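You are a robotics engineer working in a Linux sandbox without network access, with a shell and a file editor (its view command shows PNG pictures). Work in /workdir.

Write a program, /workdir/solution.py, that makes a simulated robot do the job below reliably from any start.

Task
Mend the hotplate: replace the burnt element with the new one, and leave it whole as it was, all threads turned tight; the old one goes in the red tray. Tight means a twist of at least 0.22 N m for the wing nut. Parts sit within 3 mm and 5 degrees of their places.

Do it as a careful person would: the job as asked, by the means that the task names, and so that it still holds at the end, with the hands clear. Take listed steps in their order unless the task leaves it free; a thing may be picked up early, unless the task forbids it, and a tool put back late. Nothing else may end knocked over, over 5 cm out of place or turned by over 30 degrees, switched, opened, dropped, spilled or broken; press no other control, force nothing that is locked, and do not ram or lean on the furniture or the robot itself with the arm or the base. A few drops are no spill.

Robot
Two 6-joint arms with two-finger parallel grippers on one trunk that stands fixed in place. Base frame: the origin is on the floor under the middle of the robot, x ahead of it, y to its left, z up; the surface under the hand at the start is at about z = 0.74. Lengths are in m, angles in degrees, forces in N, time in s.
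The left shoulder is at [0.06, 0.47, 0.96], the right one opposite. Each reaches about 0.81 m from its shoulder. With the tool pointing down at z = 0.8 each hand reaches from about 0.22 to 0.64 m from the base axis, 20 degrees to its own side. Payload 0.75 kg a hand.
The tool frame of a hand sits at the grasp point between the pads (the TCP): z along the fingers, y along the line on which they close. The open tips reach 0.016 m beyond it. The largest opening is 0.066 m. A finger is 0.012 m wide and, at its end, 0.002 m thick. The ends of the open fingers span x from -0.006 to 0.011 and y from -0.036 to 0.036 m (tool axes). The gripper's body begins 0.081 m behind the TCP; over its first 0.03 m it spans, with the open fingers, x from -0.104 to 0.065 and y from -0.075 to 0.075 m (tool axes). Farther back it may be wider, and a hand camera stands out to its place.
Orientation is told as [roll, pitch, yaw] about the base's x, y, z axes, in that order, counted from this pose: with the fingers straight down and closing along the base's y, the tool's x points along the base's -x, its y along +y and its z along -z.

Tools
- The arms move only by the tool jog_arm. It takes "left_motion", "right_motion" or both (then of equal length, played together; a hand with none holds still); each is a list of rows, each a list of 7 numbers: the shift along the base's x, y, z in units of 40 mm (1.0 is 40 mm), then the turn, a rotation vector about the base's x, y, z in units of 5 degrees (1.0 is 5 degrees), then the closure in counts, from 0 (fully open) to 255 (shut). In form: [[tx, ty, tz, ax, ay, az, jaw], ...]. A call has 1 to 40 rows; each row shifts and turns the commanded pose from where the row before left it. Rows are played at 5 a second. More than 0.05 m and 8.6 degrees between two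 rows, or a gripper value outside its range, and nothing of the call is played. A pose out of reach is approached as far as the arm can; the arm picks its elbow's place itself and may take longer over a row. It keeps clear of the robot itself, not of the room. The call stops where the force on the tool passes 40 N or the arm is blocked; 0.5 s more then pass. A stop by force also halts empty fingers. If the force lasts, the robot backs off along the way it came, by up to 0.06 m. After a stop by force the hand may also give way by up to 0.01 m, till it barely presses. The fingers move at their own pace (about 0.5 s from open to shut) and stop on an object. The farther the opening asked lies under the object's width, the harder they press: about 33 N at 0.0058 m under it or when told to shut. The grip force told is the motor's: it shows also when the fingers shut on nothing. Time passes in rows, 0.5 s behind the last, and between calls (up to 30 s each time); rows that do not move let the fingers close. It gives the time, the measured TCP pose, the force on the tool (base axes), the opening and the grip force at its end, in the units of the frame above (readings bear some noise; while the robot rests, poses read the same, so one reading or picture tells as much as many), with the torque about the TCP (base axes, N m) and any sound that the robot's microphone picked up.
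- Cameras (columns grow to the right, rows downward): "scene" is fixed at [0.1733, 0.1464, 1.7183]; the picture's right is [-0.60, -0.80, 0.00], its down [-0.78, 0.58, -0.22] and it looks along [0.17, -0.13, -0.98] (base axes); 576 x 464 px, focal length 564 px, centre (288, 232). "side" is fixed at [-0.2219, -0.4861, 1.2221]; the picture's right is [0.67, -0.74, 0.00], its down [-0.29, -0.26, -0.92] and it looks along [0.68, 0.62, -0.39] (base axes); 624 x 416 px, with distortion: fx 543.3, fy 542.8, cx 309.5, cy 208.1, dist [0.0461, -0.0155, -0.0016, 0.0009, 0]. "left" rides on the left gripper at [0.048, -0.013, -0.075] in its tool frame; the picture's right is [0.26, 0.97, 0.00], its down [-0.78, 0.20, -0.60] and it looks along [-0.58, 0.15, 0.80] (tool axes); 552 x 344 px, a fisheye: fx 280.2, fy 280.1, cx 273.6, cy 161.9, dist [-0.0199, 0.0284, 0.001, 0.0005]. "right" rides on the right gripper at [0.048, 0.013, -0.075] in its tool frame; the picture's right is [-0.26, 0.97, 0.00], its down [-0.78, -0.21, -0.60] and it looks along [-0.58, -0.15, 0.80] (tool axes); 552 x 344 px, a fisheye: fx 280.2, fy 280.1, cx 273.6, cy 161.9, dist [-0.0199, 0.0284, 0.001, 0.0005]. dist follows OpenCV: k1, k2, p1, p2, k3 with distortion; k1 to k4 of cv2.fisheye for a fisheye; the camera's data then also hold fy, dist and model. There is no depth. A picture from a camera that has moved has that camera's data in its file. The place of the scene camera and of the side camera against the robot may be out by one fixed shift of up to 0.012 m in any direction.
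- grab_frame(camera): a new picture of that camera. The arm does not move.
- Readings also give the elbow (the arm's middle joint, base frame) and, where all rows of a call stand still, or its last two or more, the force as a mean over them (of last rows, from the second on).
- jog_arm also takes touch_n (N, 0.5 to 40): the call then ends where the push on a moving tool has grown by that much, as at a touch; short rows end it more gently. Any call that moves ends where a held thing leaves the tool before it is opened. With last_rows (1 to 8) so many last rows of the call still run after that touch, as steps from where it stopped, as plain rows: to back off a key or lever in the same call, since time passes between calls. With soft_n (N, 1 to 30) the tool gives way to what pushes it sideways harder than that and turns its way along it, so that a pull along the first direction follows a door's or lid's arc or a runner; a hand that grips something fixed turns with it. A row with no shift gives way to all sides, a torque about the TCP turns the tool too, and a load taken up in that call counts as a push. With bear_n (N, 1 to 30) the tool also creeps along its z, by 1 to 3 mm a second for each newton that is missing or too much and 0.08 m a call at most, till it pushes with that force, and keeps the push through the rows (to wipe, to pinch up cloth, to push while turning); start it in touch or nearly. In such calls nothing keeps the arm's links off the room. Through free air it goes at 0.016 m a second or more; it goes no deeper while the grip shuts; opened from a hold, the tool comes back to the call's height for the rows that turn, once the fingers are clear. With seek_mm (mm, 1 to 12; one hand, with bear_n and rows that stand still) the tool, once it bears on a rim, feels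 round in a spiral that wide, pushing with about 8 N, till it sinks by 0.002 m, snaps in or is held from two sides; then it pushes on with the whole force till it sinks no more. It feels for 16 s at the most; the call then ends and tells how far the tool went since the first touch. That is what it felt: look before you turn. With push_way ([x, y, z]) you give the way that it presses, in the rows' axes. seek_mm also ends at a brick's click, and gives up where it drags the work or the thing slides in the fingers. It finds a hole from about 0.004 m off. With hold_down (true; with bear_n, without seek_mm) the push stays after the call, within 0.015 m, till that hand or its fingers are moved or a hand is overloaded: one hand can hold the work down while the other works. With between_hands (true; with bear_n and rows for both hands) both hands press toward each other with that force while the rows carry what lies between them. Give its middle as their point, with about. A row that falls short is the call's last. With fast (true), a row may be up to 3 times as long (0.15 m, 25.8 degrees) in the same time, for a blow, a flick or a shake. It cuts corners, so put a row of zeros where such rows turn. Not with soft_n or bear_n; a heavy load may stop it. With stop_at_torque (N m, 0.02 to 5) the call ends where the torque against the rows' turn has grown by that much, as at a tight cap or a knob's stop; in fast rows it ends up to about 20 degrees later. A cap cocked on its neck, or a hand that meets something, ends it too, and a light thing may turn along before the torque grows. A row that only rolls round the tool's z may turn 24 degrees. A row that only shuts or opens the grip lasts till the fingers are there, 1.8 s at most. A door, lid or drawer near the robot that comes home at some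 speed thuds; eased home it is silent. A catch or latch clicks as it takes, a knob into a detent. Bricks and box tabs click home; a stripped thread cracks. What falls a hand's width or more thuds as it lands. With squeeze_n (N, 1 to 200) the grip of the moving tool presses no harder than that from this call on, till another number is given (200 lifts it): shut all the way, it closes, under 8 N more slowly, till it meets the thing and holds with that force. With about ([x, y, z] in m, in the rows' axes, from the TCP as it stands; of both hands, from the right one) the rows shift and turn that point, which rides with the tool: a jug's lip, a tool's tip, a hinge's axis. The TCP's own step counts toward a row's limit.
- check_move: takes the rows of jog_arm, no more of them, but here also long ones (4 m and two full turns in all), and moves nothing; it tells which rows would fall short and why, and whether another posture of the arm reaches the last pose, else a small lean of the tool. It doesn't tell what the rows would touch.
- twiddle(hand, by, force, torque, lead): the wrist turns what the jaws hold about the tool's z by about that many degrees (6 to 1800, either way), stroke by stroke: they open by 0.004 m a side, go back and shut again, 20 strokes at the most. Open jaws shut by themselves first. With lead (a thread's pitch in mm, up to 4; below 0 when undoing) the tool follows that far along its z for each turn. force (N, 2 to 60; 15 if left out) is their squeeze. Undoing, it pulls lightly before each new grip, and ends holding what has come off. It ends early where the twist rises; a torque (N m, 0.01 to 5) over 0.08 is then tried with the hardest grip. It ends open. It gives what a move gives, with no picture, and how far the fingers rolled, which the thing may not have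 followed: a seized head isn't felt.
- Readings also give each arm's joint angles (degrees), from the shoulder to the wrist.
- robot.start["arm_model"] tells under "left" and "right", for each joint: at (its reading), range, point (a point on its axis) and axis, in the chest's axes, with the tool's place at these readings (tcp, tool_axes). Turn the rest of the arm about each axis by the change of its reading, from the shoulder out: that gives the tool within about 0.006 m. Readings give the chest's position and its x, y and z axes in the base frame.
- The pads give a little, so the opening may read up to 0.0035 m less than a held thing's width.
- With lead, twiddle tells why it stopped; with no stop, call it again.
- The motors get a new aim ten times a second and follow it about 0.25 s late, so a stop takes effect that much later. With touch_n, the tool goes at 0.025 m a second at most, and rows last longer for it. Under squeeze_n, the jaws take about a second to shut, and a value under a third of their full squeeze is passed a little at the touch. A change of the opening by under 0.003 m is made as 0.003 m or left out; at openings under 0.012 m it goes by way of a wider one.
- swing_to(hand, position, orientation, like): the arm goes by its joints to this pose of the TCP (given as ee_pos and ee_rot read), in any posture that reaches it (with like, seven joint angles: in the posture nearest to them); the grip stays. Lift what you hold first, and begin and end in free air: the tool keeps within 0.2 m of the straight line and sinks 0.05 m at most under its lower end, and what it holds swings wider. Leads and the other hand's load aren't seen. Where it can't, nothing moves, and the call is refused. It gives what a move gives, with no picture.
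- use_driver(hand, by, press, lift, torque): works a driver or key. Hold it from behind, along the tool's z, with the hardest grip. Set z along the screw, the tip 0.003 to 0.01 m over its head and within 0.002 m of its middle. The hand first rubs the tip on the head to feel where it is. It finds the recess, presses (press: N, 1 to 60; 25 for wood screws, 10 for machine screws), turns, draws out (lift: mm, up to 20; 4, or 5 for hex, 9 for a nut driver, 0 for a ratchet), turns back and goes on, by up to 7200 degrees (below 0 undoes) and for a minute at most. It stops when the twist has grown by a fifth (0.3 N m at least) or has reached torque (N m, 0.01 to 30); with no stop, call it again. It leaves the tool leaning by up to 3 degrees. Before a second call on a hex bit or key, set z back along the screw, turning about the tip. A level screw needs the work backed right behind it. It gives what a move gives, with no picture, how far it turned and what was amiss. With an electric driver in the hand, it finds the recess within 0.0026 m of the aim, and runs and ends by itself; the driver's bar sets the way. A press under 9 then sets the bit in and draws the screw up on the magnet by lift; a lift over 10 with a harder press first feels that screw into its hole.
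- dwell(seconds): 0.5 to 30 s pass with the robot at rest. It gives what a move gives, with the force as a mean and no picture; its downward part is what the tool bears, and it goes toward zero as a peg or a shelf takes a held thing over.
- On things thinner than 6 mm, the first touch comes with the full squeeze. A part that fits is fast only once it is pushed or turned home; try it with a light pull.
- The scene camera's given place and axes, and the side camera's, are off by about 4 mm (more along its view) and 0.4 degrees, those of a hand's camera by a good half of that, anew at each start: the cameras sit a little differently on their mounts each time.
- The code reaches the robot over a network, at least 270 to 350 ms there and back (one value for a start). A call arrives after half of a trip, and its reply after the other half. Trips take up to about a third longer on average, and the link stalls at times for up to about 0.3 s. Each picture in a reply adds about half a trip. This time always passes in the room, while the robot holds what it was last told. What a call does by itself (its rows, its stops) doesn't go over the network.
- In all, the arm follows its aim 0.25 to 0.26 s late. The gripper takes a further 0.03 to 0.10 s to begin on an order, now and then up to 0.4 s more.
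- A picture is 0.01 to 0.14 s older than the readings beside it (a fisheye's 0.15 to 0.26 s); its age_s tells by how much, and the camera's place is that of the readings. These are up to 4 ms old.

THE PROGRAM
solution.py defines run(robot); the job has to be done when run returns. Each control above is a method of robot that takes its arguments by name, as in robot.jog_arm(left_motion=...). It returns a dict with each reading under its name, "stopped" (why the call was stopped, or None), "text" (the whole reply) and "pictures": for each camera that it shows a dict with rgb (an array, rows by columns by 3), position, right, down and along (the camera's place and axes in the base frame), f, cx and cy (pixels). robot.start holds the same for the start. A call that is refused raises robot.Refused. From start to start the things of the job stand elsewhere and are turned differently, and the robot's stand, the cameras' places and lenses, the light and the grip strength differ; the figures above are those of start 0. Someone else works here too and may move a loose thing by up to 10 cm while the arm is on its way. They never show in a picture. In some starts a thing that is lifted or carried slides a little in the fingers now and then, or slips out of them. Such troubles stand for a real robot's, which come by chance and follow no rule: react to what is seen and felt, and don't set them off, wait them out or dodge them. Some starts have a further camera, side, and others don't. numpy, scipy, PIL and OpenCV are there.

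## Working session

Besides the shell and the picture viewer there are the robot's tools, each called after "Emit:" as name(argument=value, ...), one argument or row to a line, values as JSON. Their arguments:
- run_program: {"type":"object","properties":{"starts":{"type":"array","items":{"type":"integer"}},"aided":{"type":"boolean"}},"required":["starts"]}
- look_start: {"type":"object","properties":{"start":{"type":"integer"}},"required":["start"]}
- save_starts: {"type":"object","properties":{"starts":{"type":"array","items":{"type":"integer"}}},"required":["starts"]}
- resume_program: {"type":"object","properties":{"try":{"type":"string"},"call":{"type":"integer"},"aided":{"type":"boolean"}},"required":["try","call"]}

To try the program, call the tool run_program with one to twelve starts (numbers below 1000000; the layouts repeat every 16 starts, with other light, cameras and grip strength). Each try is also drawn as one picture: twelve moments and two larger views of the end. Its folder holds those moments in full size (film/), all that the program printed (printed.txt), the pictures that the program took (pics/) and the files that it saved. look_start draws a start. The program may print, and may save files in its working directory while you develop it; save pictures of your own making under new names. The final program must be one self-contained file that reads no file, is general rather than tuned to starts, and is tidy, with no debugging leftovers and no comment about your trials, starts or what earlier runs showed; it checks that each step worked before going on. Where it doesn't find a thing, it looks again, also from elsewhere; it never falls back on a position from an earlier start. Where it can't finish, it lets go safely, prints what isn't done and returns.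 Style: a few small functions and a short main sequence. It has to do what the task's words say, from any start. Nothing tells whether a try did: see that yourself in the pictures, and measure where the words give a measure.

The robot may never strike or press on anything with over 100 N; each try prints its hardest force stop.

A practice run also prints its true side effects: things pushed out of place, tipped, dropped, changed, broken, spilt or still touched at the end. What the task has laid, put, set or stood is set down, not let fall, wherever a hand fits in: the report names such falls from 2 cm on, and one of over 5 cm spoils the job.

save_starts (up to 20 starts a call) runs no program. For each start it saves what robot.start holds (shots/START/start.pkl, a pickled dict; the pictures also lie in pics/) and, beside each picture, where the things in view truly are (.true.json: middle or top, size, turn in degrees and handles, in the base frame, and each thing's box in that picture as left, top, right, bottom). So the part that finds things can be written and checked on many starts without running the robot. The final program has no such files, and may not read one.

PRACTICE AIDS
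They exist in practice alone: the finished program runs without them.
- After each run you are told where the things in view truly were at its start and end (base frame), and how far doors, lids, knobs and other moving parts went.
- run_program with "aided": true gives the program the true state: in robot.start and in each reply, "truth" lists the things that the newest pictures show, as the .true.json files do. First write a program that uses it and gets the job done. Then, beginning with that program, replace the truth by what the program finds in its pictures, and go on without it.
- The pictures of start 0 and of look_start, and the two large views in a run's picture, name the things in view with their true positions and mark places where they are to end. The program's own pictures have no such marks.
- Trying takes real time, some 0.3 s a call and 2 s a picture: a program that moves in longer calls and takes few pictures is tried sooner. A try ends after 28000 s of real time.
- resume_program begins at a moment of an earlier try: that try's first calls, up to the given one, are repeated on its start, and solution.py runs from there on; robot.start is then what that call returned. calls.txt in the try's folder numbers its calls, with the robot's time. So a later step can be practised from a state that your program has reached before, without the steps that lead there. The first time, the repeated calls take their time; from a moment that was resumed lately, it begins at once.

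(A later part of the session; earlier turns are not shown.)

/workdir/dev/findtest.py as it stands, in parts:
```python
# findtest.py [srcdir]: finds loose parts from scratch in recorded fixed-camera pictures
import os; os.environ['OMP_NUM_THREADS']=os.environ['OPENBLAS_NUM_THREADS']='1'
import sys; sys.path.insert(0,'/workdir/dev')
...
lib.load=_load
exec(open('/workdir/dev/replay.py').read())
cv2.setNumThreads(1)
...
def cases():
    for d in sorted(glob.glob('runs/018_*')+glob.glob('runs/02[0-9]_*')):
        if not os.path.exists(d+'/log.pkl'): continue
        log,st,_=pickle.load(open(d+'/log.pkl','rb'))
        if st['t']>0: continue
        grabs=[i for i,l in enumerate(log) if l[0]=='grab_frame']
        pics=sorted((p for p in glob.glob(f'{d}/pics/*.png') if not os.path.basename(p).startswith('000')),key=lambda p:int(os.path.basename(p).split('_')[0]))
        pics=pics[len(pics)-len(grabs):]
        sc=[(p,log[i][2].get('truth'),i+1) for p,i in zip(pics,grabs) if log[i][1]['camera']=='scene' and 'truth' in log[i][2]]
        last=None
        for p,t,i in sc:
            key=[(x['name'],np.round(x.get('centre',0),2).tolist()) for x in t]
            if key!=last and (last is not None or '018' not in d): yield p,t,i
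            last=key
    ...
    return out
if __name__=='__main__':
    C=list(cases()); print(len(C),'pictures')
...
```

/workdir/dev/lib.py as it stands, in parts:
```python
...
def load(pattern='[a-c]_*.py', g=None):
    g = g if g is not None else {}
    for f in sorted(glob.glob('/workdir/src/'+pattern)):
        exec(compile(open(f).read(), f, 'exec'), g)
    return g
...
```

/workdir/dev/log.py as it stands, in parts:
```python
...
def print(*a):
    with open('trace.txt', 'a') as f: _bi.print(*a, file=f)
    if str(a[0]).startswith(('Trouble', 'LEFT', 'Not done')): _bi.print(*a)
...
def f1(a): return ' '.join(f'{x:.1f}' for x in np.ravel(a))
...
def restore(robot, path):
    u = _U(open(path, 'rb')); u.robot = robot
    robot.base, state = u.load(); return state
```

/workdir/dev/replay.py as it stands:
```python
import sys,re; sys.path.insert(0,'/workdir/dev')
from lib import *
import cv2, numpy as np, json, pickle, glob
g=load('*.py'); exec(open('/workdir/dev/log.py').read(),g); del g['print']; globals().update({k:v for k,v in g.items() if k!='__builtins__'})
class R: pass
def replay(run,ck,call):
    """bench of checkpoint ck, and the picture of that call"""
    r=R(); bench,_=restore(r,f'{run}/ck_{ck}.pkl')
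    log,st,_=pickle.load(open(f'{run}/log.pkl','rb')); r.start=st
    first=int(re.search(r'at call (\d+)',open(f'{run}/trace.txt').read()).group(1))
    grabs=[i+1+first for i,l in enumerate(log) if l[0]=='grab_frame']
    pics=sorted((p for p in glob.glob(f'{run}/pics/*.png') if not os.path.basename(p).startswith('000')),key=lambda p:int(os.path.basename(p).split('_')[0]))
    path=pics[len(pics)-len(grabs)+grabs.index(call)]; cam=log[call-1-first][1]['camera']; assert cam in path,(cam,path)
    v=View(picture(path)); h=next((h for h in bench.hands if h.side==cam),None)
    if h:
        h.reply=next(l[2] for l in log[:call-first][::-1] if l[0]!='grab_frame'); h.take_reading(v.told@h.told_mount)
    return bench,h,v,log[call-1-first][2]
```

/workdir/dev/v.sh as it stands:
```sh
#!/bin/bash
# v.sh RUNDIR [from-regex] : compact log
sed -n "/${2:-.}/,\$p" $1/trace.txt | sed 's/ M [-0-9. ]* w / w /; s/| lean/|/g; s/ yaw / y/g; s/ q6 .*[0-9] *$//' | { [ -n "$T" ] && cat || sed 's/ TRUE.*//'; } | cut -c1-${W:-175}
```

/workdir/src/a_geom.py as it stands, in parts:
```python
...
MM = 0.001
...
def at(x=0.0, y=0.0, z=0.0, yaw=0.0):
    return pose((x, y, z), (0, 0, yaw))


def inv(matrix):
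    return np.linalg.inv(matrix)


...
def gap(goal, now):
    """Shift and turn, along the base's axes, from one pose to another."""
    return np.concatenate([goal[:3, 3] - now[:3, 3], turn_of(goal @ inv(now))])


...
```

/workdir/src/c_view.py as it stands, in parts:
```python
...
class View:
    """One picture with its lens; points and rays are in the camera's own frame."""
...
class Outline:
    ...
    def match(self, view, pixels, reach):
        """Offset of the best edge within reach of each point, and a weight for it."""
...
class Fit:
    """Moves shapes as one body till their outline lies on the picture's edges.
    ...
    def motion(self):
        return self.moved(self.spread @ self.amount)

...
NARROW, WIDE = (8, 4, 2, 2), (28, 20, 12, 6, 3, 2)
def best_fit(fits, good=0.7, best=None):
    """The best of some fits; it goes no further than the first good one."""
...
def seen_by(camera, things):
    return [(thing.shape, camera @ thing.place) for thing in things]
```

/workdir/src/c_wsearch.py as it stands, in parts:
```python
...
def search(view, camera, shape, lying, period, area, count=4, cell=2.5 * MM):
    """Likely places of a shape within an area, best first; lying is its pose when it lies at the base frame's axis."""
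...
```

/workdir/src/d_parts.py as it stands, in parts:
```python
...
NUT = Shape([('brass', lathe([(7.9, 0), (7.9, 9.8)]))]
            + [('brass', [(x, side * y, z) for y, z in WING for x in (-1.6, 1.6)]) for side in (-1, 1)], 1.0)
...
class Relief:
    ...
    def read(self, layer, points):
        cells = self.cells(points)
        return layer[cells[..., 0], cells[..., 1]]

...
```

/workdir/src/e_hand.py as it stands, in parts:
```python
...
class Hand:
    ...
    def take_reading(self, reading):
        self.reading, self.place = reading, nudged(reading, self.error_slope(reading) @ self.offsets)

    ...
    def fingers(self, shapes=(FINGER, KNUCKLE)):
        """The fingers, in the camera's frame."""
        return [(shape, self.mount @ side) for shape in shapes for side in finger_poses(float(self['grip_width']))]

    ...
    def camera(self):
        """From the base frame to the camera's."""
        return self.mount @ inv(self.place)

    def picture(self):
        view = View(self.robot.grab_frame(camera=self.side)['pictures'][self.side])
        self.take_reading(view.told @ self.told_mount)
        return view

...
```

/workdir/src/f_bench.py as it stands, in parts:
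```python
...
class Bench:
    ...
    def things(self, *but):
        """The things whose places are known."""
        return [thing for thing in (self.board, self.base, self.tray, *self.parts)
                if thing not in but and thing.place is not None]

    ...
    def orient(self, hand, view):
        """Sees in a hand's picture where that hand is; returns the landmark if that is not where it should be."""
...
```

Emit:
run_program(
  starts=[47,48,49,50,51,52,53,54,55,56,57,58],
  aided=true,
)

```text
start 47: the program ran to its end; ended at 1583 s after 859 calls; force stops 0; side effects: none; picture: runs/023_start47/film.png
truly, at the start (base frame, m): new element middle [0.342, -0.097, 0.772], turned -94.0 degrees; plate cover middle [0.44, 0.13, 0.808], turned -90.0 degrees; wing nut middle [0.44, 0.198, 0.806], turned -90.0 degrees; wing nut middle [0.44, 0.062, 0.806], turned -90.0 degrees; burnt element middle [0.409, 0.13, 0.788], turned -90.0 degrees; hot tray top [0.42, -0.237, 0.756], turned -90.0 degrees; hotplate middle [0.42, 0.13, 0.783], turned -90.0 degrees; red tray middle [0.42, -0.237, 0.767], turned -90.0 degrees; repair board middle [0.4, 0.13, 0.754], turned -90.0 degrees; hotplate leaflet middle [0.697, 0.055, 0.873], turned -89.0 degrees
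truly, at the end (base frame, m): new element middle [0.41, 0.13, 0.788], turned -90.0 degrees; plate cover middle [0.441, 0.129, 0.808], turned -90.0 degrees; wing nut middle [0.441, 0.198, 0.806], turned -129.0 degrees; wing nut middle [0.441, 0.062, 0.806], turned -129.0 degrees; burnt element middle [0.42, -0.238, 0.768], turned -90.0 degrees; hot tray top [0.421, -0.237, 0.756], turned -90.0 degrees; red tray middle [0.421, -0.237, 0.767], turned -90.0 degrees; hotplate middle [0.421, 0.13, 0.783], turned -90.0 degrees; repair board middle [0.401, 0.13, 0.754], turned -90.0 degrees
Trouble: the right camera does not see the tray.
LEFT UNDONE [] real 2035s cpu 41s

start 48: the program ran to its end; ended at 1579 s after 855 calls; force stops 0; side effects: none; picture: runs/023_start48/film.png
truly, at the start (base frame, m): new element middle [0.373, -0.037, 0.774], turned -80.0 degrees; plate cover middle [0.39, 0.18, 0.808], turned -90.0 degrees; wing nut middle [0.39, 0.248, 0.806], turned -90.0 degrees; wing nut middle [0.39, 0.112, 0.806], turned -90.0 degrees; burnt element middle [0.359, 0.18, 0.788], turned -90.0 degrees; hot tray top [0.37, -0.187, 0.756], turned -90.0 degrees; red tray middle [0.37, -0.187, 0.767], turned -90.0 degrees; hotplate middle [0.37, 0.18, 0.783], turned -90.0 degrees; repair board middle [0.35, 0.18, 0.754], turned -90.0 degrees; hotplate leaflet middle [0.648, 0.064, 0.873], turned -91.0 degrees
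truly, at the end (base frame, m): new element middle [0.36, 0.18, 0.788], turned -90.0 degrees; plate cover middle [0.391, 0.18, 0.808], turned -90.0 degrees; wing nut middle [0.39, 0.248, 0.806], turned -131.0 degrees; wing nut middle [0.39, 0.112, 0.806], turned -129.0 degrees; burnt element middle [0.37, -0.188, 0.768], turned -91.0 degrees; hot tray top [0.371, -0.187, 0.756], turned -90.0 degrees; hotplate middle [0.37, 0.18, 0.783], turned -90.0 degrees; red tray middle [0.371, -0.187, 0.767], turned -90.0 degrees; repair board middle [0.351, 0.18, 0.754], turned -90.0 degrees
Trouble: the cover slipped out of the fingers.
LEFT UNDONE [] real 2019s cpu 58s

start 49: the program ran to its end; ended at 1439 s after 790 calls; force stops 0; side effects: none; picture: runs/023_start49/film.png
truly, at the start (base frame, m): new element middle [0.389, -0.09, 0.774], turned -90.0 degrees; plate cover middle [0.39, 0.13, 0.808], turned -90.0 degrees; wing nut middle [0.39, 0.198, 0.806], turned -90.0 degrees; wing nut middle [0.39, 0.062, 0.806], turned -90.0 degrees; burnt element middle [0.359, 0.13, 0.788], turned -90.0 degrees; hot tray top [0.37, -0.237, 0.756], turned -90.0 degrees; hotplate middle [0.37, 0.13, 0.783], turned -90.0 degrees; red tray middle [0.37, -0.237, 0.767], turned -90.0 degrees; repair board middle [0.35, 0.13, 0.754], turned -90.0 degrees; hotplate leaflet middle [0.677, 0.077, 0.873], turned -94.0 degrees
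truly, at the end (base frame, m): new element middle [0.359, 0.129, 0.788], turned -90.0 degrees; plate cover middle [0.39, 0.129, 0.808], turned -90.0 degrees; wing nut middle [0.39, 0.198, 0.806], turned 12.0 degrees; wing nut middle [0.39, 0.062, 0.806], turned -165.0 degrees; burnt element middle [0.371, -0.238, 0.768], turned -90.0 degrees; hot tray top [0.37, -0.237, 0.756], turned -90.0 degrees; red tray middle [0.37, -0.237, 0.767], turned -90.0 degrees; hotplate middle [0.37, 0.13, 0.783], turned -90.0 degrees; repair board middle [0.35, 0.13, 0.754], turned -90.0 degrees
LEFT UNDONE [] real 1851s cpu 37s

start 50: the program ran to its end; ended at 1475 s after 756 calls; force stops 0; side effects: none; picture: runs/023_start50/film.png
truly, at the start (base frame, m): new element middle [0.355, 0.017, 0.774], turned -74.0 degrees; plate cover middle [0.39, 0.23, 0.808], turned -90.0 degrees; wing nut middle [0.39, 0.298, 0.806], turned -90.0 degrees; wing nut middle [0.39, 0.162, 0.806], turned -90.0 degrees; burnt element middle [0.359, 0.23, 0.788], turned -90.0 degrees; hot tray top [0.37, -0.137, 0.756], turned -90.0 degrees; red tray middle [0.37, -0.137, 0.767], turned -90.0 degrees; hotplate middle [0.37, 0.23, 0.783], turned -90.0 degrees; repair board middle [0.35, 0.23, 0.754], turned -90.0 degrees; hotplate leaflet middle [0.667, 0.219, 0.873], turned -91.0 degrees
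truly, at the end (base frame, m): new element middle [0.36, 0.229, 0.788], turned -90.0 degrees; plate cover middle [0.392, 0.229, 0.808], turned -90.0 degrees; wing nut middle [0.391, 0.297, 0.806], turned -114.0 degrees; wing nut middle [0.391, 0.161, 0.806], turned -127.0 degrees; burnt element middle [0.371, -0.136, 0.768], turned -90.0 degrees; hot tray top [0.371, -0.138, 0.756], turned -90.0 degrees; hotplate middle [0.371, 0.229, 0.783], turned -90.0 degrees; repair board middle [0.351, 0.229, 0.754], turned -90.0 degrees; red tray middle [0.371, -0.138, 0.767], turned -90.0 degrees
LEFT UNDONE [] real 1941s cpu 39s

start 51: the program ran to its end; ended at 1429 s after 750 calls; force stops 0; side effects: none; picture: runs/023_start51/film.png
truly, at the start (base frame, m): new element middle [0.389, -0.04, 0.774], turned -90.0 degrees; plate cover middle [0.39, 0.18, 0.808], turned -90.0 degrees; wing nut middle [0.39, 0.248, 0.806], turned -90.0 degrees; wing nut middle [0.39, 0.112, 0.806], turned -90.0 degrees; burnt element middle [0.359, 0.18, 0.788], turned -90.0 degrees; hot tray top [0.37, -0.187, 0.756], turned -90.0 degrees; red tray middle [0.37, -0.187, 0.767], turned -90.0 degrees; hotplate middle [0.37, 0.18, 0.783], turned -90.0 degrees; repair board middle [0.35, 0.18, 0.754], turned -90.0 degrees; hotplate leaflet middle [0.66, 0.099, 0.873], turned -92.0 degrees
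truly, at the end (base frame, m): new element middle [0.358, 0.181, 0.788], turned -90.0 degrees; plate cover middle [0.389, 0.181, 0.808], turned -90.0 degrees; wing nut middle [0.389, 0.249, 0.806], turned -130.0 degrees; wing nut middle [0.389, 0.113, 0.806], turned -110.0 degrees; burnt element middle [0.369, -0.187, 0.768], turned -90.0 degrees; hot tray top [0.37, -0.187, 0.756], turned -90.0 degrees; hotplate middle [0.369, 0.181, 0.783], turned -90.0 degrees; red tray middle [0.37, -0.187, 0.767], turned -90.0 degrees; repair board middle [0.35, 0.18, 0.754], turned -90.0 degrees
LEFT UNDONE [] real 1860s cpu 46s

start 52: the program ran to its end; ended at 1543 s after 808 calls; force stops 0; side effects: none; picture: runs/023_start52/film.png
truly, at the start (base frame, m): new element middle [0.389, -0.09, 0.774], turned -90.0 degrees; plate cover middle [0.39, 0.13, 0.808], turned -90.0 degrees; wing nut middle [0.39, 0.198, 0.806], turned -90.0 degrees; wing nut middle [0.39, 0.062, 0.806], turned -90.0 degrees; burnt element middle [0.359, 0.13, 0.788], turned -90.0 degrees; hot tray top [0.37, -0.237, 0.756], turned -90.0 degrees; red tray middle [0.37, -0.237, 0.767], turned -90.0 degrees; hotplate middle [0.37, 0.13, 0.783], turned -90.0 degrees; repair board middle [0.35, 0.13, 0.754], turned -90.0 degrees; hotplate leaflet middle [0.67, 0.124, 0.873], turned -93.0 degrees
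truly, at the end (base frame, m): new element middle [0.36, 0.129, 0.788], turned -90.0 degrees; plate cover middle [0.391, 0.129, 0.808], turned -90.0 degrees; wing nut middle [0.391, 0.197, 0.806], turned -128.0 degrees; wing nut middle [0.39, 0.061, 0.806], turned -128.0 degrees; burnt element middle [0.37, -0.236, 0.768], turned -90.0 degrees; hot tray top [0.371, -0.237, 0.756], turned -90.0 degrees; red tray middle [0.371, -0.237, 0.767], turned -90.0 degrees; hotplate middle [0.37, 0.129, 0.783], turned -90.0 degrees; repair board middle [0.35, 0.13, 0.754], turned -90.0 degrees
Trouble: the left camera does not see the cover.
LEFT UNDONE [] real 1959s cpu 55s

start 53: the program ran to its end; ended at 1608 s after 897 calls; force stops 0; side effects: none; picture: runs/023_start53/film.png
truly, at the start (base frame, m): new element middle [0.333, -0.061, 0.764], turned -7.0 degrees; plate cover middle [0.44, 0.13, 0.808], turned -90.0 degrees; wing nut middle [0.44, 0.198, 0.806], turned -90.0 degrees; wing nut middle [0.44, 0.062, 0.806], turned -90.0 degrees; burnt element middle [0.409, 0.13, 0.788], turned -90.0 degrees; hot tray top [0.42, -0.237, 0.756], turned -90.0 degrees; hotplate middle [0.42, 0.13, 0.783], turned -90.0 degrees; red tray middle [0.42, -0.237, 0.767], turned -90.0 degrees; repair board middle [0.4, 0.13, 0.754], turned -90.0 degrees; hotplate leaflet middle [0.721, 0.074, 0.873], turned -84.0 degrees
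truly, at the end (base frame, m): new element middle [0.41, 0.13, 0.788], turned -90.0 degrees; plate cover middle [0.441, 0.13, 0.808], turned -90.0 degrees; wing nut middle [0.44, 0.198, 0.806], turned -112.0 degrees; wing nut middle [0.44, 0.062, 0.806], turned -143.0 degrees; burnt element middle [0.42, -0.237, 0.768], turned -91.0 degrees; hot tray top [0.421, -0.237, 0.756], turned -90.0 degrees; red tray middle [0.421, -0.237, 0.767], turned -90.0 degrees; hotplate middle [0.42, 0.13, 0.783], turned -90.0 degrees; repair board middle [0.4, 0.13, 0.754], turned -90.0 degrees
Trouble: the cover slipped out of the fingers.
LEFT UNDONE [] real 1998s cpu 44s

start 54: the program ran to its end; ended at 1599 s after 857 calls; force stops 0; side effects: none; picture: runs/023_start54/film.png
truly, at the start (base frame, m): new element middle [0.471, -0.05, 0.771], turned 104.0 degrees; plate cover middle [0.44, 0.13, 0.808], turned -90.0 degrees; wing nut middle [0.44, 0.198, 0.806], turned -90.0 degrees; wing nut middle [0.44, 0.062, 0.806], turned -90.0 degrees; burnt element middle [0.409, 0.13, 0.788], turned -90.0 degrees; hot tray top [0.42, -0.237, 0.756], turned -90.0 degrees; hotplate middle [0.42, 0.13, 0.783], turned -90.0 degrees; red tray middle [0.42, -0.237, 0.767], turned -90.0 degrees; repair board middle [0.4, 0.13, 0.754], turned -90.0 degrees
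truly, at the end (base frame, m): new element middle [0.41, 0.13, 0.788], turned -90.0 degrees; plate cover middle [0.441, 0.13, 0.808], turned -90.0 degrees; wing nut middle [0.441, 0.198, 0.806], turned -119.0 degrees; wing nut middle [0.44, 0.062, 0.806], turned -142.0 degrees; burnt element middle [0.42, -0.237, 0.768], turned -90.0 degrees; hot tray top [0.42, -0.237, 0.756], turned -90.0 degrees; red tray middle [0.42, -0.237, 0.767], turned -90.0 degrees; hotplate middle [0.42, 0.13, 0.783], turned -90.0 degrees; repair board middle [0.4, 0.13, 0.754], turned -90.0 degrees
Trouble: the cover slipped out of the fingers.
LEFT UNDONE [] real 2034s cpu 42s

start 55: the program ran to its end; ended at 1518 s after 826 calls; force stops 0; side effects: none; picture: runs/023_start55/film.png
truly, at the start (base frame, m): new element middle [0.387, -0.053, 0.771], turned -78.0 degrees; plate cover middle [0.39, 0.13, 0.808], turned -90.0 degrees; wing nut middle [0.39, 0.198, 0.806], turned -90.0 degrees; wing nut middle [0.39, 0.062, 0.806], turned -90.0 degrees; burnt element middle [0.359, 0.13, 0.788], turned -90.0 degrees; hot tray top [0.37, -0.237, 0.756], turned -90.0 degrees; red tray middle [0.37, -0.237, 0.767], turned -90.0 degrees; hotplate middle [0.37, 0.13, 0.783], turned -90.0 degrees; repair board middle [0.35, 0.13, 0.754], turned -90.0 degrees; hotplate leaflet middle [0.647, 0.114, 0.873], turned -96.0 degrees
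truly, at the end (base frame, m): new element middle [0.359, 0.13, 0.788], turned -90.0 degrees; plate cover middle [0.391, 0.13, 0.808], turned -90.0 degrees; wing nut middle [0.39, 0.199, 0.806], turned -131.0 degrees; wing nut middle [0.39, 0.063, 0.806], turned -131.0 degrees; burnt element middle [0.37, -0.235, 0.768], turned -89.0 degrees; hot tray top [0.37, -0.237, 0.756], turned -90.0 degrees; red tray middle [0.37, -0.237, 0.767], turned -90.0 degrees; hotplate middle [0.37, 0.131, 0.783], turned -90.0 degrees; repair board middle [0.35, 0.13, 0.754], turned -90.0 degrees
Trouble: the cover slipped out of the fingers.
LEFT UNDONE [] real 1994s cpu 46s

start 56: the program ran to its end; ended at 1457 s after 770 calls; force stops 0; side effects: none; picture: runs/023_start56/film.png
truly, at the start (base frame, m): new element middle [0.496, 0.011, 0.77], turned -86.0 degrees; plate cover middle [0.49, 0.18, 0.808], turned -90.0 degrees; wing nut middle [0.49, 0.248, 0.806], turned -90.0 degrees; wing nut middle [0.49, 0.112, 0.806], turned -90.0 degrees; burnt element middle [0.459, 0.18, 0.788], turned -90.0 degrees; hot tray top [0.47, -0.187, 0.756], turned -90.0 degrees; red tray middle [0.47, -0.187, 0.767], turned -90.0 degrees; hotplate middle [0.47, 0.18, 0.783], turned -90.0 degrees; repair board middle [0.45, 0.18, 0.754], turned -90.0 degrees
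truly, at the end (base frame, m): new element middle [0.459, 0.18, 0.788], turned -90.0 degrees; plate cover middle [0.491, 0.179, 0.808], turned -90.0 degrees; wing nut middle [0.49, 0.248, 0.806], turned -112.0 degrees; wing nut middle [0.49, 0.112, 0.806], turned -127.0 degrees; burnt element middle [0.468, -0.187, 0.768], turned -90.0 degrees; hot tray top [0.47, -0.187, 0.756], turned -90.0 degrees; red tray middle [0.47, -0.187, 0.767], turned -90.0 degrees; repair board middle [0.45, 0.18, 0.754], turned -90.0 degrees; hotplate middle [0.47, 0.18, 0.783], turned -90.0 degrees
LEFT UNDONE [] real 1890s cpu 48s

start 57: the program ran to its end; ended at 1599 s after 860 calls; force stops 1, the hardest at 40 N; side effects: none; picture: runs/023_start57/film.png
truly, at the start (base frame, m): new element middle [0.439, -0.14, 0.774], turned -90.0 degrees; plate cover middle [0.44, 0.08, 0.808], turned -90.0 degrees; wing nut middle [0.44, 0.148, 0.806], turned -90.0 degrees; wing nut middle [0.44, 0.012, 0.806], turned -90.0 degrees; burnt element middle [0.409, 0.08, 0.788], turned -90.0 degrees; hot tray top [0.42, -0.287, 0.756], turned -90.0 degrees; hotplate middle [0.42, 0.08, 0.783], turned -90.0 degrees; repair board middle [0.4, 0.08, 0.754], turned -90.0 degrees; red tray middle [0.42, -0.287, 0.767], turned -90.0 degrees; hotplate leaflet middle [0.72, 0.038, 0.873], turned -81.0 degrees
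truly, at the end (base frame, m): new element middle [0.408, 0.081, 0.788], turned -90.0 degrees; plate cover middle [0.44, 0.08, 0.808], turned -90.0 degrees; wing nut middle [0.439, 0.149, 0.806], turned -122.0 degrees; wing nut middle [0.44, 0.013, 0.806], turned 67.0 degrees; burnt element middle [0.422, -0.286, 0.768], turned -90.0 degrees; hot tray top [0.42, -0.287, 0.756], turned -90.0 degrees; red tray middle [0.42, -0.287, 0.767], turned -90.0 degrees; hotplate middle [0.419, 0.081, 0.783], turned -90.0 degrees; repair board middle [0.4, 0.08, 0.754], turned -90.0 degrees
Trouble: the right wing nut does not turn.
LEFT UNDONE [] real 2032s cpu 54s

start 58: the program ran to its end; ended at 1600 s after 846 calls; force stops 0; side effects: none; picture: runs/023_start58/film.png
truly, at the start (base frame, m): new element middle [0.353, -0.092, 0.77], turned -77.0 degrees; plate cover middle [0.44, 0.08, 0.808], turned -90.0 degrees; wing nut middle [0.44, 0.148, 0.806], turned -90.0 degrees; wing nut middle [0.44, 0.012, 0.806], turned -90.0 degrees; burnt element middle [0.409, 0.08, 0.788], turned -90.0 degrees; hot tray top [0.42, -0.287, 0.756], turned -90.0 degrees; hotplate middle [0.42, 0.08, 0.783], turned -90.0 degrees; repair board middle [0.4, 0.08, 0.754], turned -90.0 degrees; red tray middle [0.42, -0.287, 0.767], turned -90.0 degrees; hotplate leaflet middle [0.688, -0.023, 0.873], turned -89.0 degrees
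truly, at the end (base frame, m): new element middle [0.41, 0.079, 0.788], turned -90.0 degrees; plate cover middle [0.441, 0.079, 0.808], turned -90.0 degrees; wing nut middle [0.44, 0.147, 0.806], turned -152.0 degrees; wing nut middle [0.441, 0.011, 0.806], turned 13.0 degrees; burnt element middle [0.42, -0.287, 0.768], turned -90.0 degrees; hot tray top [0.421, -0.287, 0.756], turned -90.0 degrees; red tray middle [0.421, -0.287, 0.767], turned -90.0 degrees; repair board middle [0.4, 0.08, 0.754], turned -90.0 degrees; hotplate middle [0.421, 0.079, 0.783], turned -90.0 degrees
LEFT UNDONE [] real 2032s cpu 39s
```

```bash
cd /workdir && cat > dev/tight.py <<'EOF'
import re,glob,sys,pickle,numpy as np
for d in sorted(x for p in sys.argv[1:] for x in glob.glob(f'runs/{p}')):
    log,st,_=pickle.load(open(d+'/log.pkl','rb')); t=open(d+'/trace.txt').read()
    for m in re.finditer(r'#(\d+)\] tightened (\w+) in (\d+) \(\S+ (\S+)',t):
        end,n=int(m[1]),int(m[3]); side='left' if 'left_motion' in log[end-1][1] else 'right'
        q=[l[2][f'{side}_joint angles'][6] for l in log[end-n-1:end]]; M=[l[2][f'{side}_moment'][2] for l in log[end-n-1:end]]
        def truth(i,step):
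            while log[i][0]!='grab_frame': i+=step
            return min((x for x in log[i][2]['truth'] if x['name']=='wing nut'),key=lambda x:abs(x['centre'][2]-.806)*5-np.sign(float(m[4]))*x['centre'][1]*.1)['yaw']
        print(d[5:],side[0],f'{(truth(end,1)+180)%180-180:.0f} gf {log[end-1][2][side+"_gripper_force"]:.0f}',' '.join(f'{abs(a-q[0]):.0f}:{b:.2f}' for a,b in zip(q,M)))
EOF
python3 dev/tight.py '023_start49' '023_start58' '023_start51' 023_start56 023_start53 022_start38 022_start42 023_start48
```

```text
022_start38 l -112 gf 34 0:-0.14 1:0.30 4:0.26 7:0.39 10:0.41 13:0.50 15:0.64
022_start38 l -109 gf 33 0:-0.06 1:0.34 4:0.34 7:0.26 10:0.30 13:0.35 16:0.44 18:0.56
022_start42 l -140 gf 33 0:-0.16 1:0.22 4:0.29 7:0.36 10:0.42 13:0.42 16:0.46 19:0.54 22:0.56
022_start42 l -155 gf 33 0:-0.13 1:0.28 4:0.37 7:0.36 10:0.46 13:0.54 16:0.56
023_start48 l -131 gf 31 0:-0.10 1:0.28 4:0.33 7:0.35 10:0.39 12:0.51 15:0.54 18:0.62
023_start48 l -129 gf 30 0:-0.07 1:0.19 4:0.34 7:0.47 9:0.47 12:0.51 15:0.57
023_start49 l -168 gf 33 0:-0.02 2:0.25 4:0.42 7:0.53 10:0.49 13:0.57
023_start49 l -165 gf 33 0:-0.12 1:0.24 4:0.36 7:0.46 10:0.51 12:0.50 15:0.59
023_start51 l -130 gf 34 0:-0.09 1:0.30 4:0.33 7:0.41 10:0.28 13:0.37 16:0.33 19:0.37 21:0.54 25:0.54 27:0.58
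023_start51 l -110 gf 33 0:0.01 1:0.34 4:0.30 7:0.32 10:0.42 13:0.43 16:0.46 18:0.51 21:0.59
023_start53 l -112 gf 26 0:0.00 1:0.27 4:0.36 7:0.41 10:0.46 13:0.56
023_start53 l -143 gf 26 0:-0.03 1:0.26 4:0.26 7:0.32 10:0.39 13:0.38 16:0.46 19:0.51 22:0.47 25:0.49 28:0.50 31:0.42 34:0.45 36:0.84
023_start56 l -112 gf 30 0:-0.10 1:0.24 5:0.26 7:0.28 10:0.27 13:0.37 16:0.37 19:0.37 22:0.45 25:0.59
023_start56 l -127 gf 30 0:-0.01 2:0.33 5:0.23 8:0.23 11:0.30 14:0.35 17:0.40 20:0.48 22:0.53 25:0.60
023_start58 l -153 gf 33 0:-0.03 1:0.38 4:0.36 8:0.26 10:0.33 14:0.30 16:0.41 19:0.52 22:0.49 26:0.44 28:0.46 31:0.45 34:0.55 38:0.49 41:0.49 44:0.48 46:0.55 49:0.87
023_start58 l -167 gf 33 0:-0.10 1:0.24 4:0.40 6:0.47 9:0.47 12:0.55 15:0.61
```

```bash
cd /workdir && for s in 48 53 54 55; do echo; W=210 T=1 dev/v.sh runs/023_start$s | grep -B3 -A9 "^Trouble" | grep -E "Trouble|held|gripped|find cover|go miss" | cut -c1-200; done; W=200 T=1 dev/v.sh runs/023_start57 | grep -B6 -A1 "^Trouble"| cut -c1-220;  W=200 dev/v.sh runs/023_start57 | grep -B4 -A4 "STOP"| cut -c1-220
```

```text
[597.9 #328] left go miss 1.6 -2.3 7.4 -0.7 -0.7 0.1 (-1.8 1.7 100.8 | 1.5 -1.2 y-0.4) F 0.3 -0.1 -9.2 w 27.2
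     #329 held cover slide 0.9 0.82/215/n1 off -0.4 -0.8 -0.1 0.1 -0.0 0.0 at (-2.3 2.7 32.0 | 0.6 -0.8 y-0.0) TRUE [([0.388, 0.182, 0.841], -90.0, 1)]
Trouble: the cover slipped out of the fingers.
[605.3 #332] left go miss -1.6 0.8 -3.4 0.4 0.5 -0.1 (0.2 92.5 155.3 | 0.8 -0.6 y-0.6) F 0.2 -0.4 -6.4 w 52.4
[606.8 #333] left go miss -1.0 0.8 -3.0 0.1 0.2 -0.1 (1.2 91.7 160.7 | 0.6 -0.6 y-0.5) F 3.9 -2.7 -3.8 w 52.4
[610.7 #335] left go miss 0.2 1.6 1.6 -0.0 0.2 -0.2 (-116.5 265.5 188.4 | -0.2 -0.0 y0.1) F 8.6 -1.8 -0.6 w 52.4
     #336 find cover False 0.30/352/n10 d  at  on None TRUE [([0.371, 0.187, 0.828], -88.0, 16)]

[579.4 #314] left go miss 1.6 -0.7 5.3 0.1 -0.2 -0.1 (-1.7 -0.1 102.1 | 0.4 0.3 y1.3) F 0.6 -1.3 -8.3 w 27.4
     #315 held cover slide 0.6 0.83/217/n1 off -0.4 -0.3 -0.1 -0.0 0.0 0.1 at (-1.4 0.2 35.5 | -0.0 0.1 y0.4) TRUE [([0.439, 0.13, 0.843], -90.0, 0)]
Trouble: the cover slipped out of the fingers.
[587.1 #318] left go miss -2.3 1.6 -7.8 0.7 1.0 -0.2 (0.2 108.4 158.8 | -1.0 1.5 y1.1) F -1.1 0.6 -6.7 w 51.5
[588.5 #319] left go miss -1.4 0.9 -2.2 0.1 0.2 -0.0 (1.6 107.5 161.4 | -1.2 1.6 y1.1) F 3.4 -1.4 -4.0 w 51.5
[593.0 #321] left go miss -1.9 0.8 -0.3 0.3 0.4 -0.2 (-165.1 328.0 190.3 | -0.4 0.3 y0.1) F 9.2 -1.5 -0.1 w 51.5
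     #322 find cover True 0.94/338/n1 d 0.5 -80.0 -42.0 11.7 -0.9 -0.2 at (-0.6 29.2 11.8 | -1.4 -11.0 y-0.3) on None TRUE [([0.436, 0.143, 0.822], -90.0, 11)]

[882.3 #473] gripped (-10.0 289.5 28.2 | 0.9 -0.3 y-0.3) F -0.6 0.8 6.3 w 27.4
[884.5 #474] left go miss 1.4 -0.9 6.1 -0.3 -0.7 -0.0 (-11.4 290.5 37.1 | 1.6 -0.5 y-0.2) F -1.0 0.3 -9.8 w 27.4
     #475 held cover slide 0.4 0.86/216/n1 off 0.2 0.3 -0.1 -0.1 -0.7 -0.1 at (-12.1 290.5 -31.3 | 0.2 -0.3 y0.1) TRUE [([0.429, 0.42, 0.778], -90.0, 0)]
Trouble: the cover slipped out of the fingers.
[892.0 #478] left go miss -2.3 0.3 -2.7 0.1 0.8 -0.0 (-8.4 283.1 147.5 | 0.7 -0.5 y-0.5) F 0.8 -1.0 -6.5 w 52.2
[893.5 #479] left go miss -2.6 0.3 -3.1 0.2 1.0 -0.0 (-5.8 282.8 153.9 | -0.3 -0.3 y-0.5) F 2.7 -1.3 -4.2 w 52.2
[897.2 #481] left go miss 2.9 -0.5 -2.4 -0.1 -0.0 -0.1 (-167.0 317.9 192.4 | 0.0 -0.1 y0.3) F 7.5 -1.3 -0.5 w 52.2
     #482 find cover True 1.00/352/n1 d 3.2 14.8 -80.8 0.3 -0.5 0.4 at (-8.2 298.4 -34.7 | -0.3 -0.5 y0.1) on None TRUE [([0.428, 0.421, 0.769], -90.0, 0)]

[571.4 #309] left go miss 1.8 -2.0 6.0 -0.5 -0.5 -0.0 (-2.5 2.1 103.0 | 1.3 -0.9 y-0.3) F -1.2 0.9 -8.8 w 27.4
     #310 held cover slide 0.6 0.86/211/n1 off 0.3 0.5 0.1 -0.1 -0.1 -0.1 at (-2.4 2.5 34.9 | 0.2 -0.3 y-0.2) TRUE [([0.388, 0.133, 0.843], -91.0, 0)]
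Trouble: the cover slipped out of the fingers.
[579.0 #313] left go miss -0.7 0.6 -6.1 0.4 0.5 0.1 (-3.3 132.3 159.3 | 0.3 -0.3 y-0.6) F -1.4 0.4 -7.1 w 51.7
[583.1 #315] left go miss 0.1 -1.0 -0.1 -0.0 -0.0 -0.1 (-110.5 321.7 190.1 | 0.0 -0.0 y0.3) F 7.2 -1.5 -0.8 w 51.7
     #316 find cover True 1.00/252/n1 d 8.5 -77.9 -44.5 14.0 -3.0 -0.1 at (5.0 54.8 10.0 | -3.1 -14.0 y-0.6) on None TRUE [([0.386, 0.168, 0.826], -91.0, 13)]
     #145 loc left hotplate 0.89/191/n1 d -0.0 0.1 0.1 -0.1 0.0 0.0
     #145 find right wing nut True 0.79/123/n1 d 0.0 0.0 -0.0 0.0 0.0 -0.6 at (-0.0 -68.0 43.0 | 0.0 0.0 y0.1) on hotplate TRUE [([0.429, 0.271, 0.763], -89.0, 0), ([0.44, 0.013, 0.806], -89.0, 0)]
[284.1 #148] settled 2 miss 0.2 -0.8 1.2 -0.4 -0.7 -0.2 (-0.5 -67.8 61.6 | -1.2 1.9 y-89.8) F 3.6 -4.0 3.4 w 51.8
[286.3 #149] gripped (0.2 -64.4 59.3 | -0.9 1.2 y-89.8) F 10.7 -10.7 8.5 w 13.9
[288.4 #150] STOP (-10.8 -71.2 60.5 | 0.0 1.6 y13.7) F 10.0 -13.8 6.8 w 2.9 q6 65.4 stopped in row 7 (left hand): the force on the tool passed its limit at 40 N (the readings are from after the stop);
   TEXT ["left joints allow a turn about the tool's z of: [240.0, -110.0]", 'stops so far: 1, the hardest at 40 N', 'stopped in row 7 (left hand): the force on the tool passed its limit at 40 N (the r
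Trouble: the right wing nut does not turn.
[295.4 #153] left go miss -4.0 4.2 -11.0 1.1 0.8 0.6 (-5.6 -74.0 103.6 | -0.9 2.7 y13.0) F 3.8 -5.7 -3.8 w 51.7
     #145 loc left hotplate 0.89/191/n1 d -0.0 0.1 0.1 -0.1 0.0 0.0
     #145 find right wing nut True 0.79/123/n1 d 0.0 0.0 -0.0 0.0 0.0 -0.6 at (-0.0 -68.0 43.0 | 0.0 0.0 y0.1) on hotplate
[284.1 #148] settled 2 miss 0.2 -0.8 1.2 -0.4 -0.7 -0.2 (-0.5 -67.8 61.6 | -1.2 1.9 y-89.8) F 3.6 -4.0 3.4 w 51.8
[286.3 #149] gripped (0.2 -64.4 59.3 | -0.9 1.2 y-89.8) F 10.7 -10.7 8.5 w 13.9
[288.4 #150] STOP (-10.8 -71.2 60.5 | 0.0 1.6 y13.7) F 10.0 -13.8 6.8 w 2.9 q6 65.4 stopped in row 7 (left hand): the force on the tool passed its limit at 40 N (the readings are from after the stop);
   TEXT ["left joints allow a turn about the tool's z of: [240.0, -110.0]", 'stops so far: 1, the hardest at 40 N', 'stopped in row 7 (left hand): the force on the tool passed its limit at 40 N (the r
Trouble: the right wing nut does not turn.
[295.4 #153] left go miss -4.0 4.2 -11.0 1.1 0.8 0.6 (-5.6 -74.0 103.6 | -0.9 2.7 y13.0) F 3.8 -5.7 -3.8 w 51.7
[301.3 #155] left go miss -2.2 1.1 0.7 -0.1 -0.0 -0.3 (-175.8 375.1 189.3 | 0.0 -0.1 y0.4) F 9.7 -2.2 0.6 w 51.7
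```

```bash
cd /workdir && python3 dev/hubs.py 023; cat > dev/hub2.py <<'EOF'
import os; os.environ['OMP_NUM_THREADS']=os.environ['OPENBLAS_NUM_THREADS']='1'
exec(open('/workdir/dev/replay.py').read())
from multiprocessing import Pool
cv2.setNumThreads(1)
def one(d):
    r=R(); b,_=restore(r,f'{d}/ck_1.pkl'); log,st,_=pickle.load(open(f'{d}/log.pkl','rb')); r.start=st
    for t in (b.base,b.cover,b.nuts[1]): pass
    grabs=[i+1 for i,l in enumerate(log) if l[0]=='grab_frame']
    pics=sorted((p for p in glob.glob(f'{d}/pics/*.png') if not os.path.basename(p).startswith('000')),key=lambda p:int(os.path.basename(p).split('_')[0]))[-len(grabs):]
    seg=open(d+'/trace.txt').read().split('== take_off right')[1].split('plan right')[0].split('Trouble')[0]
    nut=b.nuts[1]; out=[]; raw=None
    for l in seg.splitlines():
        m=re.search(r'#(\d+) find right wing nut True.* at \((\S+) (\S+) (\S+) .*yaw (\S+)\)',l); m2=re.search(r'#(\d+) loc',l)
        if m2:
            call=int(m2[1]); cam=log[call-1][1]['camera']; h=next(h for h in b.hands if h.side==cam); v=View(picture(pics[grabs.index(call)]))
            h.reply=next(x[2] for x in log[:call][::-1] if x[0]!='grab_frame'); h.take_reading(v.told@h.told_mount)
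            if last!=call if 'last' in dir() else True: b.orient(h,v)
            last=call
        if m:
            nut.on,nut.local=b.base,at(0,-.068,float(m[4])*MM,float(m[5]))
            others=[*h.fingers(),*seen_by(h.camera,b.things(nut))]
            f=best_fit(Fit(v,[(NUT,h.camera@nut.place)],others,h.camera@nut.place,[2*MM,2*MM,2*MM,1,1,10],rr) for rr in (NARROW,WIDE))
            raw=gap(inv(h.camera)@f.motion@f.pivot,nut.place)[:3]*1000
        m=re.match(r'\[[\d.]+ #(\d+)\] (settled|gripped|stroke|STOP).*?\(([-\d.]+) ([-\d.]+) ([-\d.]+) \| lean ([-\d.]+) ([-\d.]+) yaw ([-\d.]+)\).* w ([\d.]+)',l)
        if m:
            x,y,z,_,_,yaw,w=map(float,m.groups()[2:]); ex=-np.array([np.cos(np.radians(yaw)),np.sin(np.radians(yaw))]); ey=np.array([-ex[1],ex[0]]); c=np.array([0,-68])-(x,y)
            if m[2]=='settled': s=(c,ex,ey)
            elif m[2]=='gripped': gq=(c,ex,ey,w); out.append([*raw,*s[0],*c,yaw,w,np.nan,np.nan,np.nan,np.nan])
            elif m[2]=='stroke': out[-1][-4:]=[*c,yaw,w]
    return d,h.side,np.array(out)
if __name__=='__main__':
    with Pool(2) as P: res=P.map(one,sorted(glob.glob('runs/022_start*')+glob.glob('runs/023_start*')),1)
    pickle.dump(res,open('tmp/hub2.pkl','wb'))
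    for d,side,A in res: print(d[5:],side[0],len(A),'raw',f1(np.median(A[:,:3],0)),'sd',f1(A[:,:3].std(0)),'mean(before,after)',f1(np.nanmedian((A[:,5:7]+A[:,9:11])/2,0)),'yaw',round(np.median(A[:,7])))
EOF
time python3 dev/hub2.py
```

```text
655
hub x settled [-0.3  0.1  0.3  1.   1.7  1.8  2.1]
tcp height [17.6 18.  18.5 19.9 21.1 21.6 22. ]
hub x gripped [-3.6  0.   0.3  1.1  1.7  2.1  2.4]
w gripped [13.9 14.8 14.8 14.8 15.  15.1 15.1]
hub x after [-2.7 -2.3 -1.5  0.8  3.7  4.5  5. ]
w after [13.8 13.9 13.9 14.8 14.9 15.1 15.1]
height after [16.3 17.2 18.  19.8 21.7 22.6 26.6]
023_start57 149 [-0.2 18.6 -3.6 13.9  nan  nan  nan]
022_start18 l 14 raw -0.4 -0.1 0.3 sd 0.1 0.1 0.1 mean(before,after) 0.3 -0.1 yaw -134
022_start22 l 14 raw -0.4 -0.1 0.2 sd 0.1 0.1 0.1 mean(before,after) -0.4 0.1 yaw -138
022_start27 r 14 raw -0.2 -0.2 -0.3 sd 0.1 0.1 0.2 mean(before,after) 0.8 0.1 yaw -38
022_start29 l 14 raw -0.5 -0.2 0.2 sd 0.1 0.1 0.2 mean(before,after) -0.3 0.6 yaw -145
022_start37 l 14 raw -0.2 0.8 0.5 sd 0.1 0.3 0.1 mean(before,after) -0.3 -1.7 yaw -138
022_start38 l 14 raw -0.2 -0.2 -0.1 sd 0.1 0.1 0.1 mean(before,after) 0.8 0.7 yaw -138
022_start39 l 14 raw -0.3 -0.2 0.0 sd 0.1 0.1 0.2 mean(before,after) 0.8 0.1 yaw -142
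022_start40 l 14 raw -0.5 0.0 0.4 sd 0.1 0.1 0.2 mean(before,after) -0.2 0.8 yaw -130
022_start41 l 11 raw -0.4 -0.1 0.1 sd 0.5 0.2 0.2 mean(before,after) 1.7 0.6 yaw -144
022_start42 l 14 raw -0.5 0.0 0.4 sd 0.1 0.1 0.1 mean(before,after) 0.7 -1.7 yaw -142
022_start44 l 14 raw -0.2 -0.1 -0.0 sd 0.2 0.1 0.2 mean(before,after) 0.5 0.7 yaw -132
022_start46 l 14 raw -0.4 -0.1 0.3 sd 0.1 0.1 0.1 mean(before,after) 0.8 0.3 yaw -130
023_start47 l 14 raw -0.4 -0.1 0.2 sd 0.1 0.1 0.1 mean(before,after) 1.1 0.9 yaw -139
023_start48 l 14 raw -0.5 -0.1 0.2 sd 0.1 0.1 0.1 mean(before,after) 0.5 0.1 yaw -137
023_start49 l 14 raw -0.3 -0.2 0.0 sd 0.1 0.1 0.1 mean(before,after) -0.2 -0.4 yaw -141
023_start50 l 14 raw -0.5 -0.1 0.3 sd 0.1 0.0 0.1 mean(before,after) -0.2 -0.2 yaw -133
023_start51 l 14 raw -0.4 -0.1 0.2 sd 0.1 0.1 0.1 mean(before,after) -0.4 0.1 yaw -137
023_start52 l 14 raw -0.4 -0.1 0.4 sd 0.1 0.0 0.1 mean(before,after) -0.3 -0.8 yaw -141
023_start53 l 14 raw -0.5 -0.1 0.3 sd 0.1 0.1 0.2 mean(before,after) 0.8 1.0 yaw -137
023_start54 l 14 raw 0.0 0.7 0.5 sd 0.2 0.3 0.1 mean(before,after) 0.4 -0.1 yaw -138
023_start55 l 14 raw -0.4 -0.1 0.3 sd 0.1 0.1 0.1 mean(before,after) 0.6 1.1 yaw -141
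023_start56 l 14 raw -0.3 -0.1 0.1 sd 0.1 0.1 0.2 mean(before,after) -0.1 0.4 yaw -130
023_start57 l 1 raw -0.3 -0.1 0.2 sd 0.0 0.0 0.0 mean(before,after) nan nan yaw -90
023_start58 l 14 raw -1.5 -0.5 0.2 sd 0.5 0.3 0.2 mean(before,after) 1.8 -1.2 yaw -141/workdir/dev/hub2.py:34: RuntimeWarning: All-NaN slice encountered
  for d,side,A in res: print(d[5:],side[0],len(A),'raw',f1(np.median(A[:,:3],0)),'sd',f1(A[:,:3].std(0)),'mean(before,after)',f1(np.nanmedian((A[:,5:7]+A[:,9:11])/2,0)),'yaw',round(np.median(A[:,7])))

real	0m24.309s
user	0m45.385s
sys	0m0.386s
```

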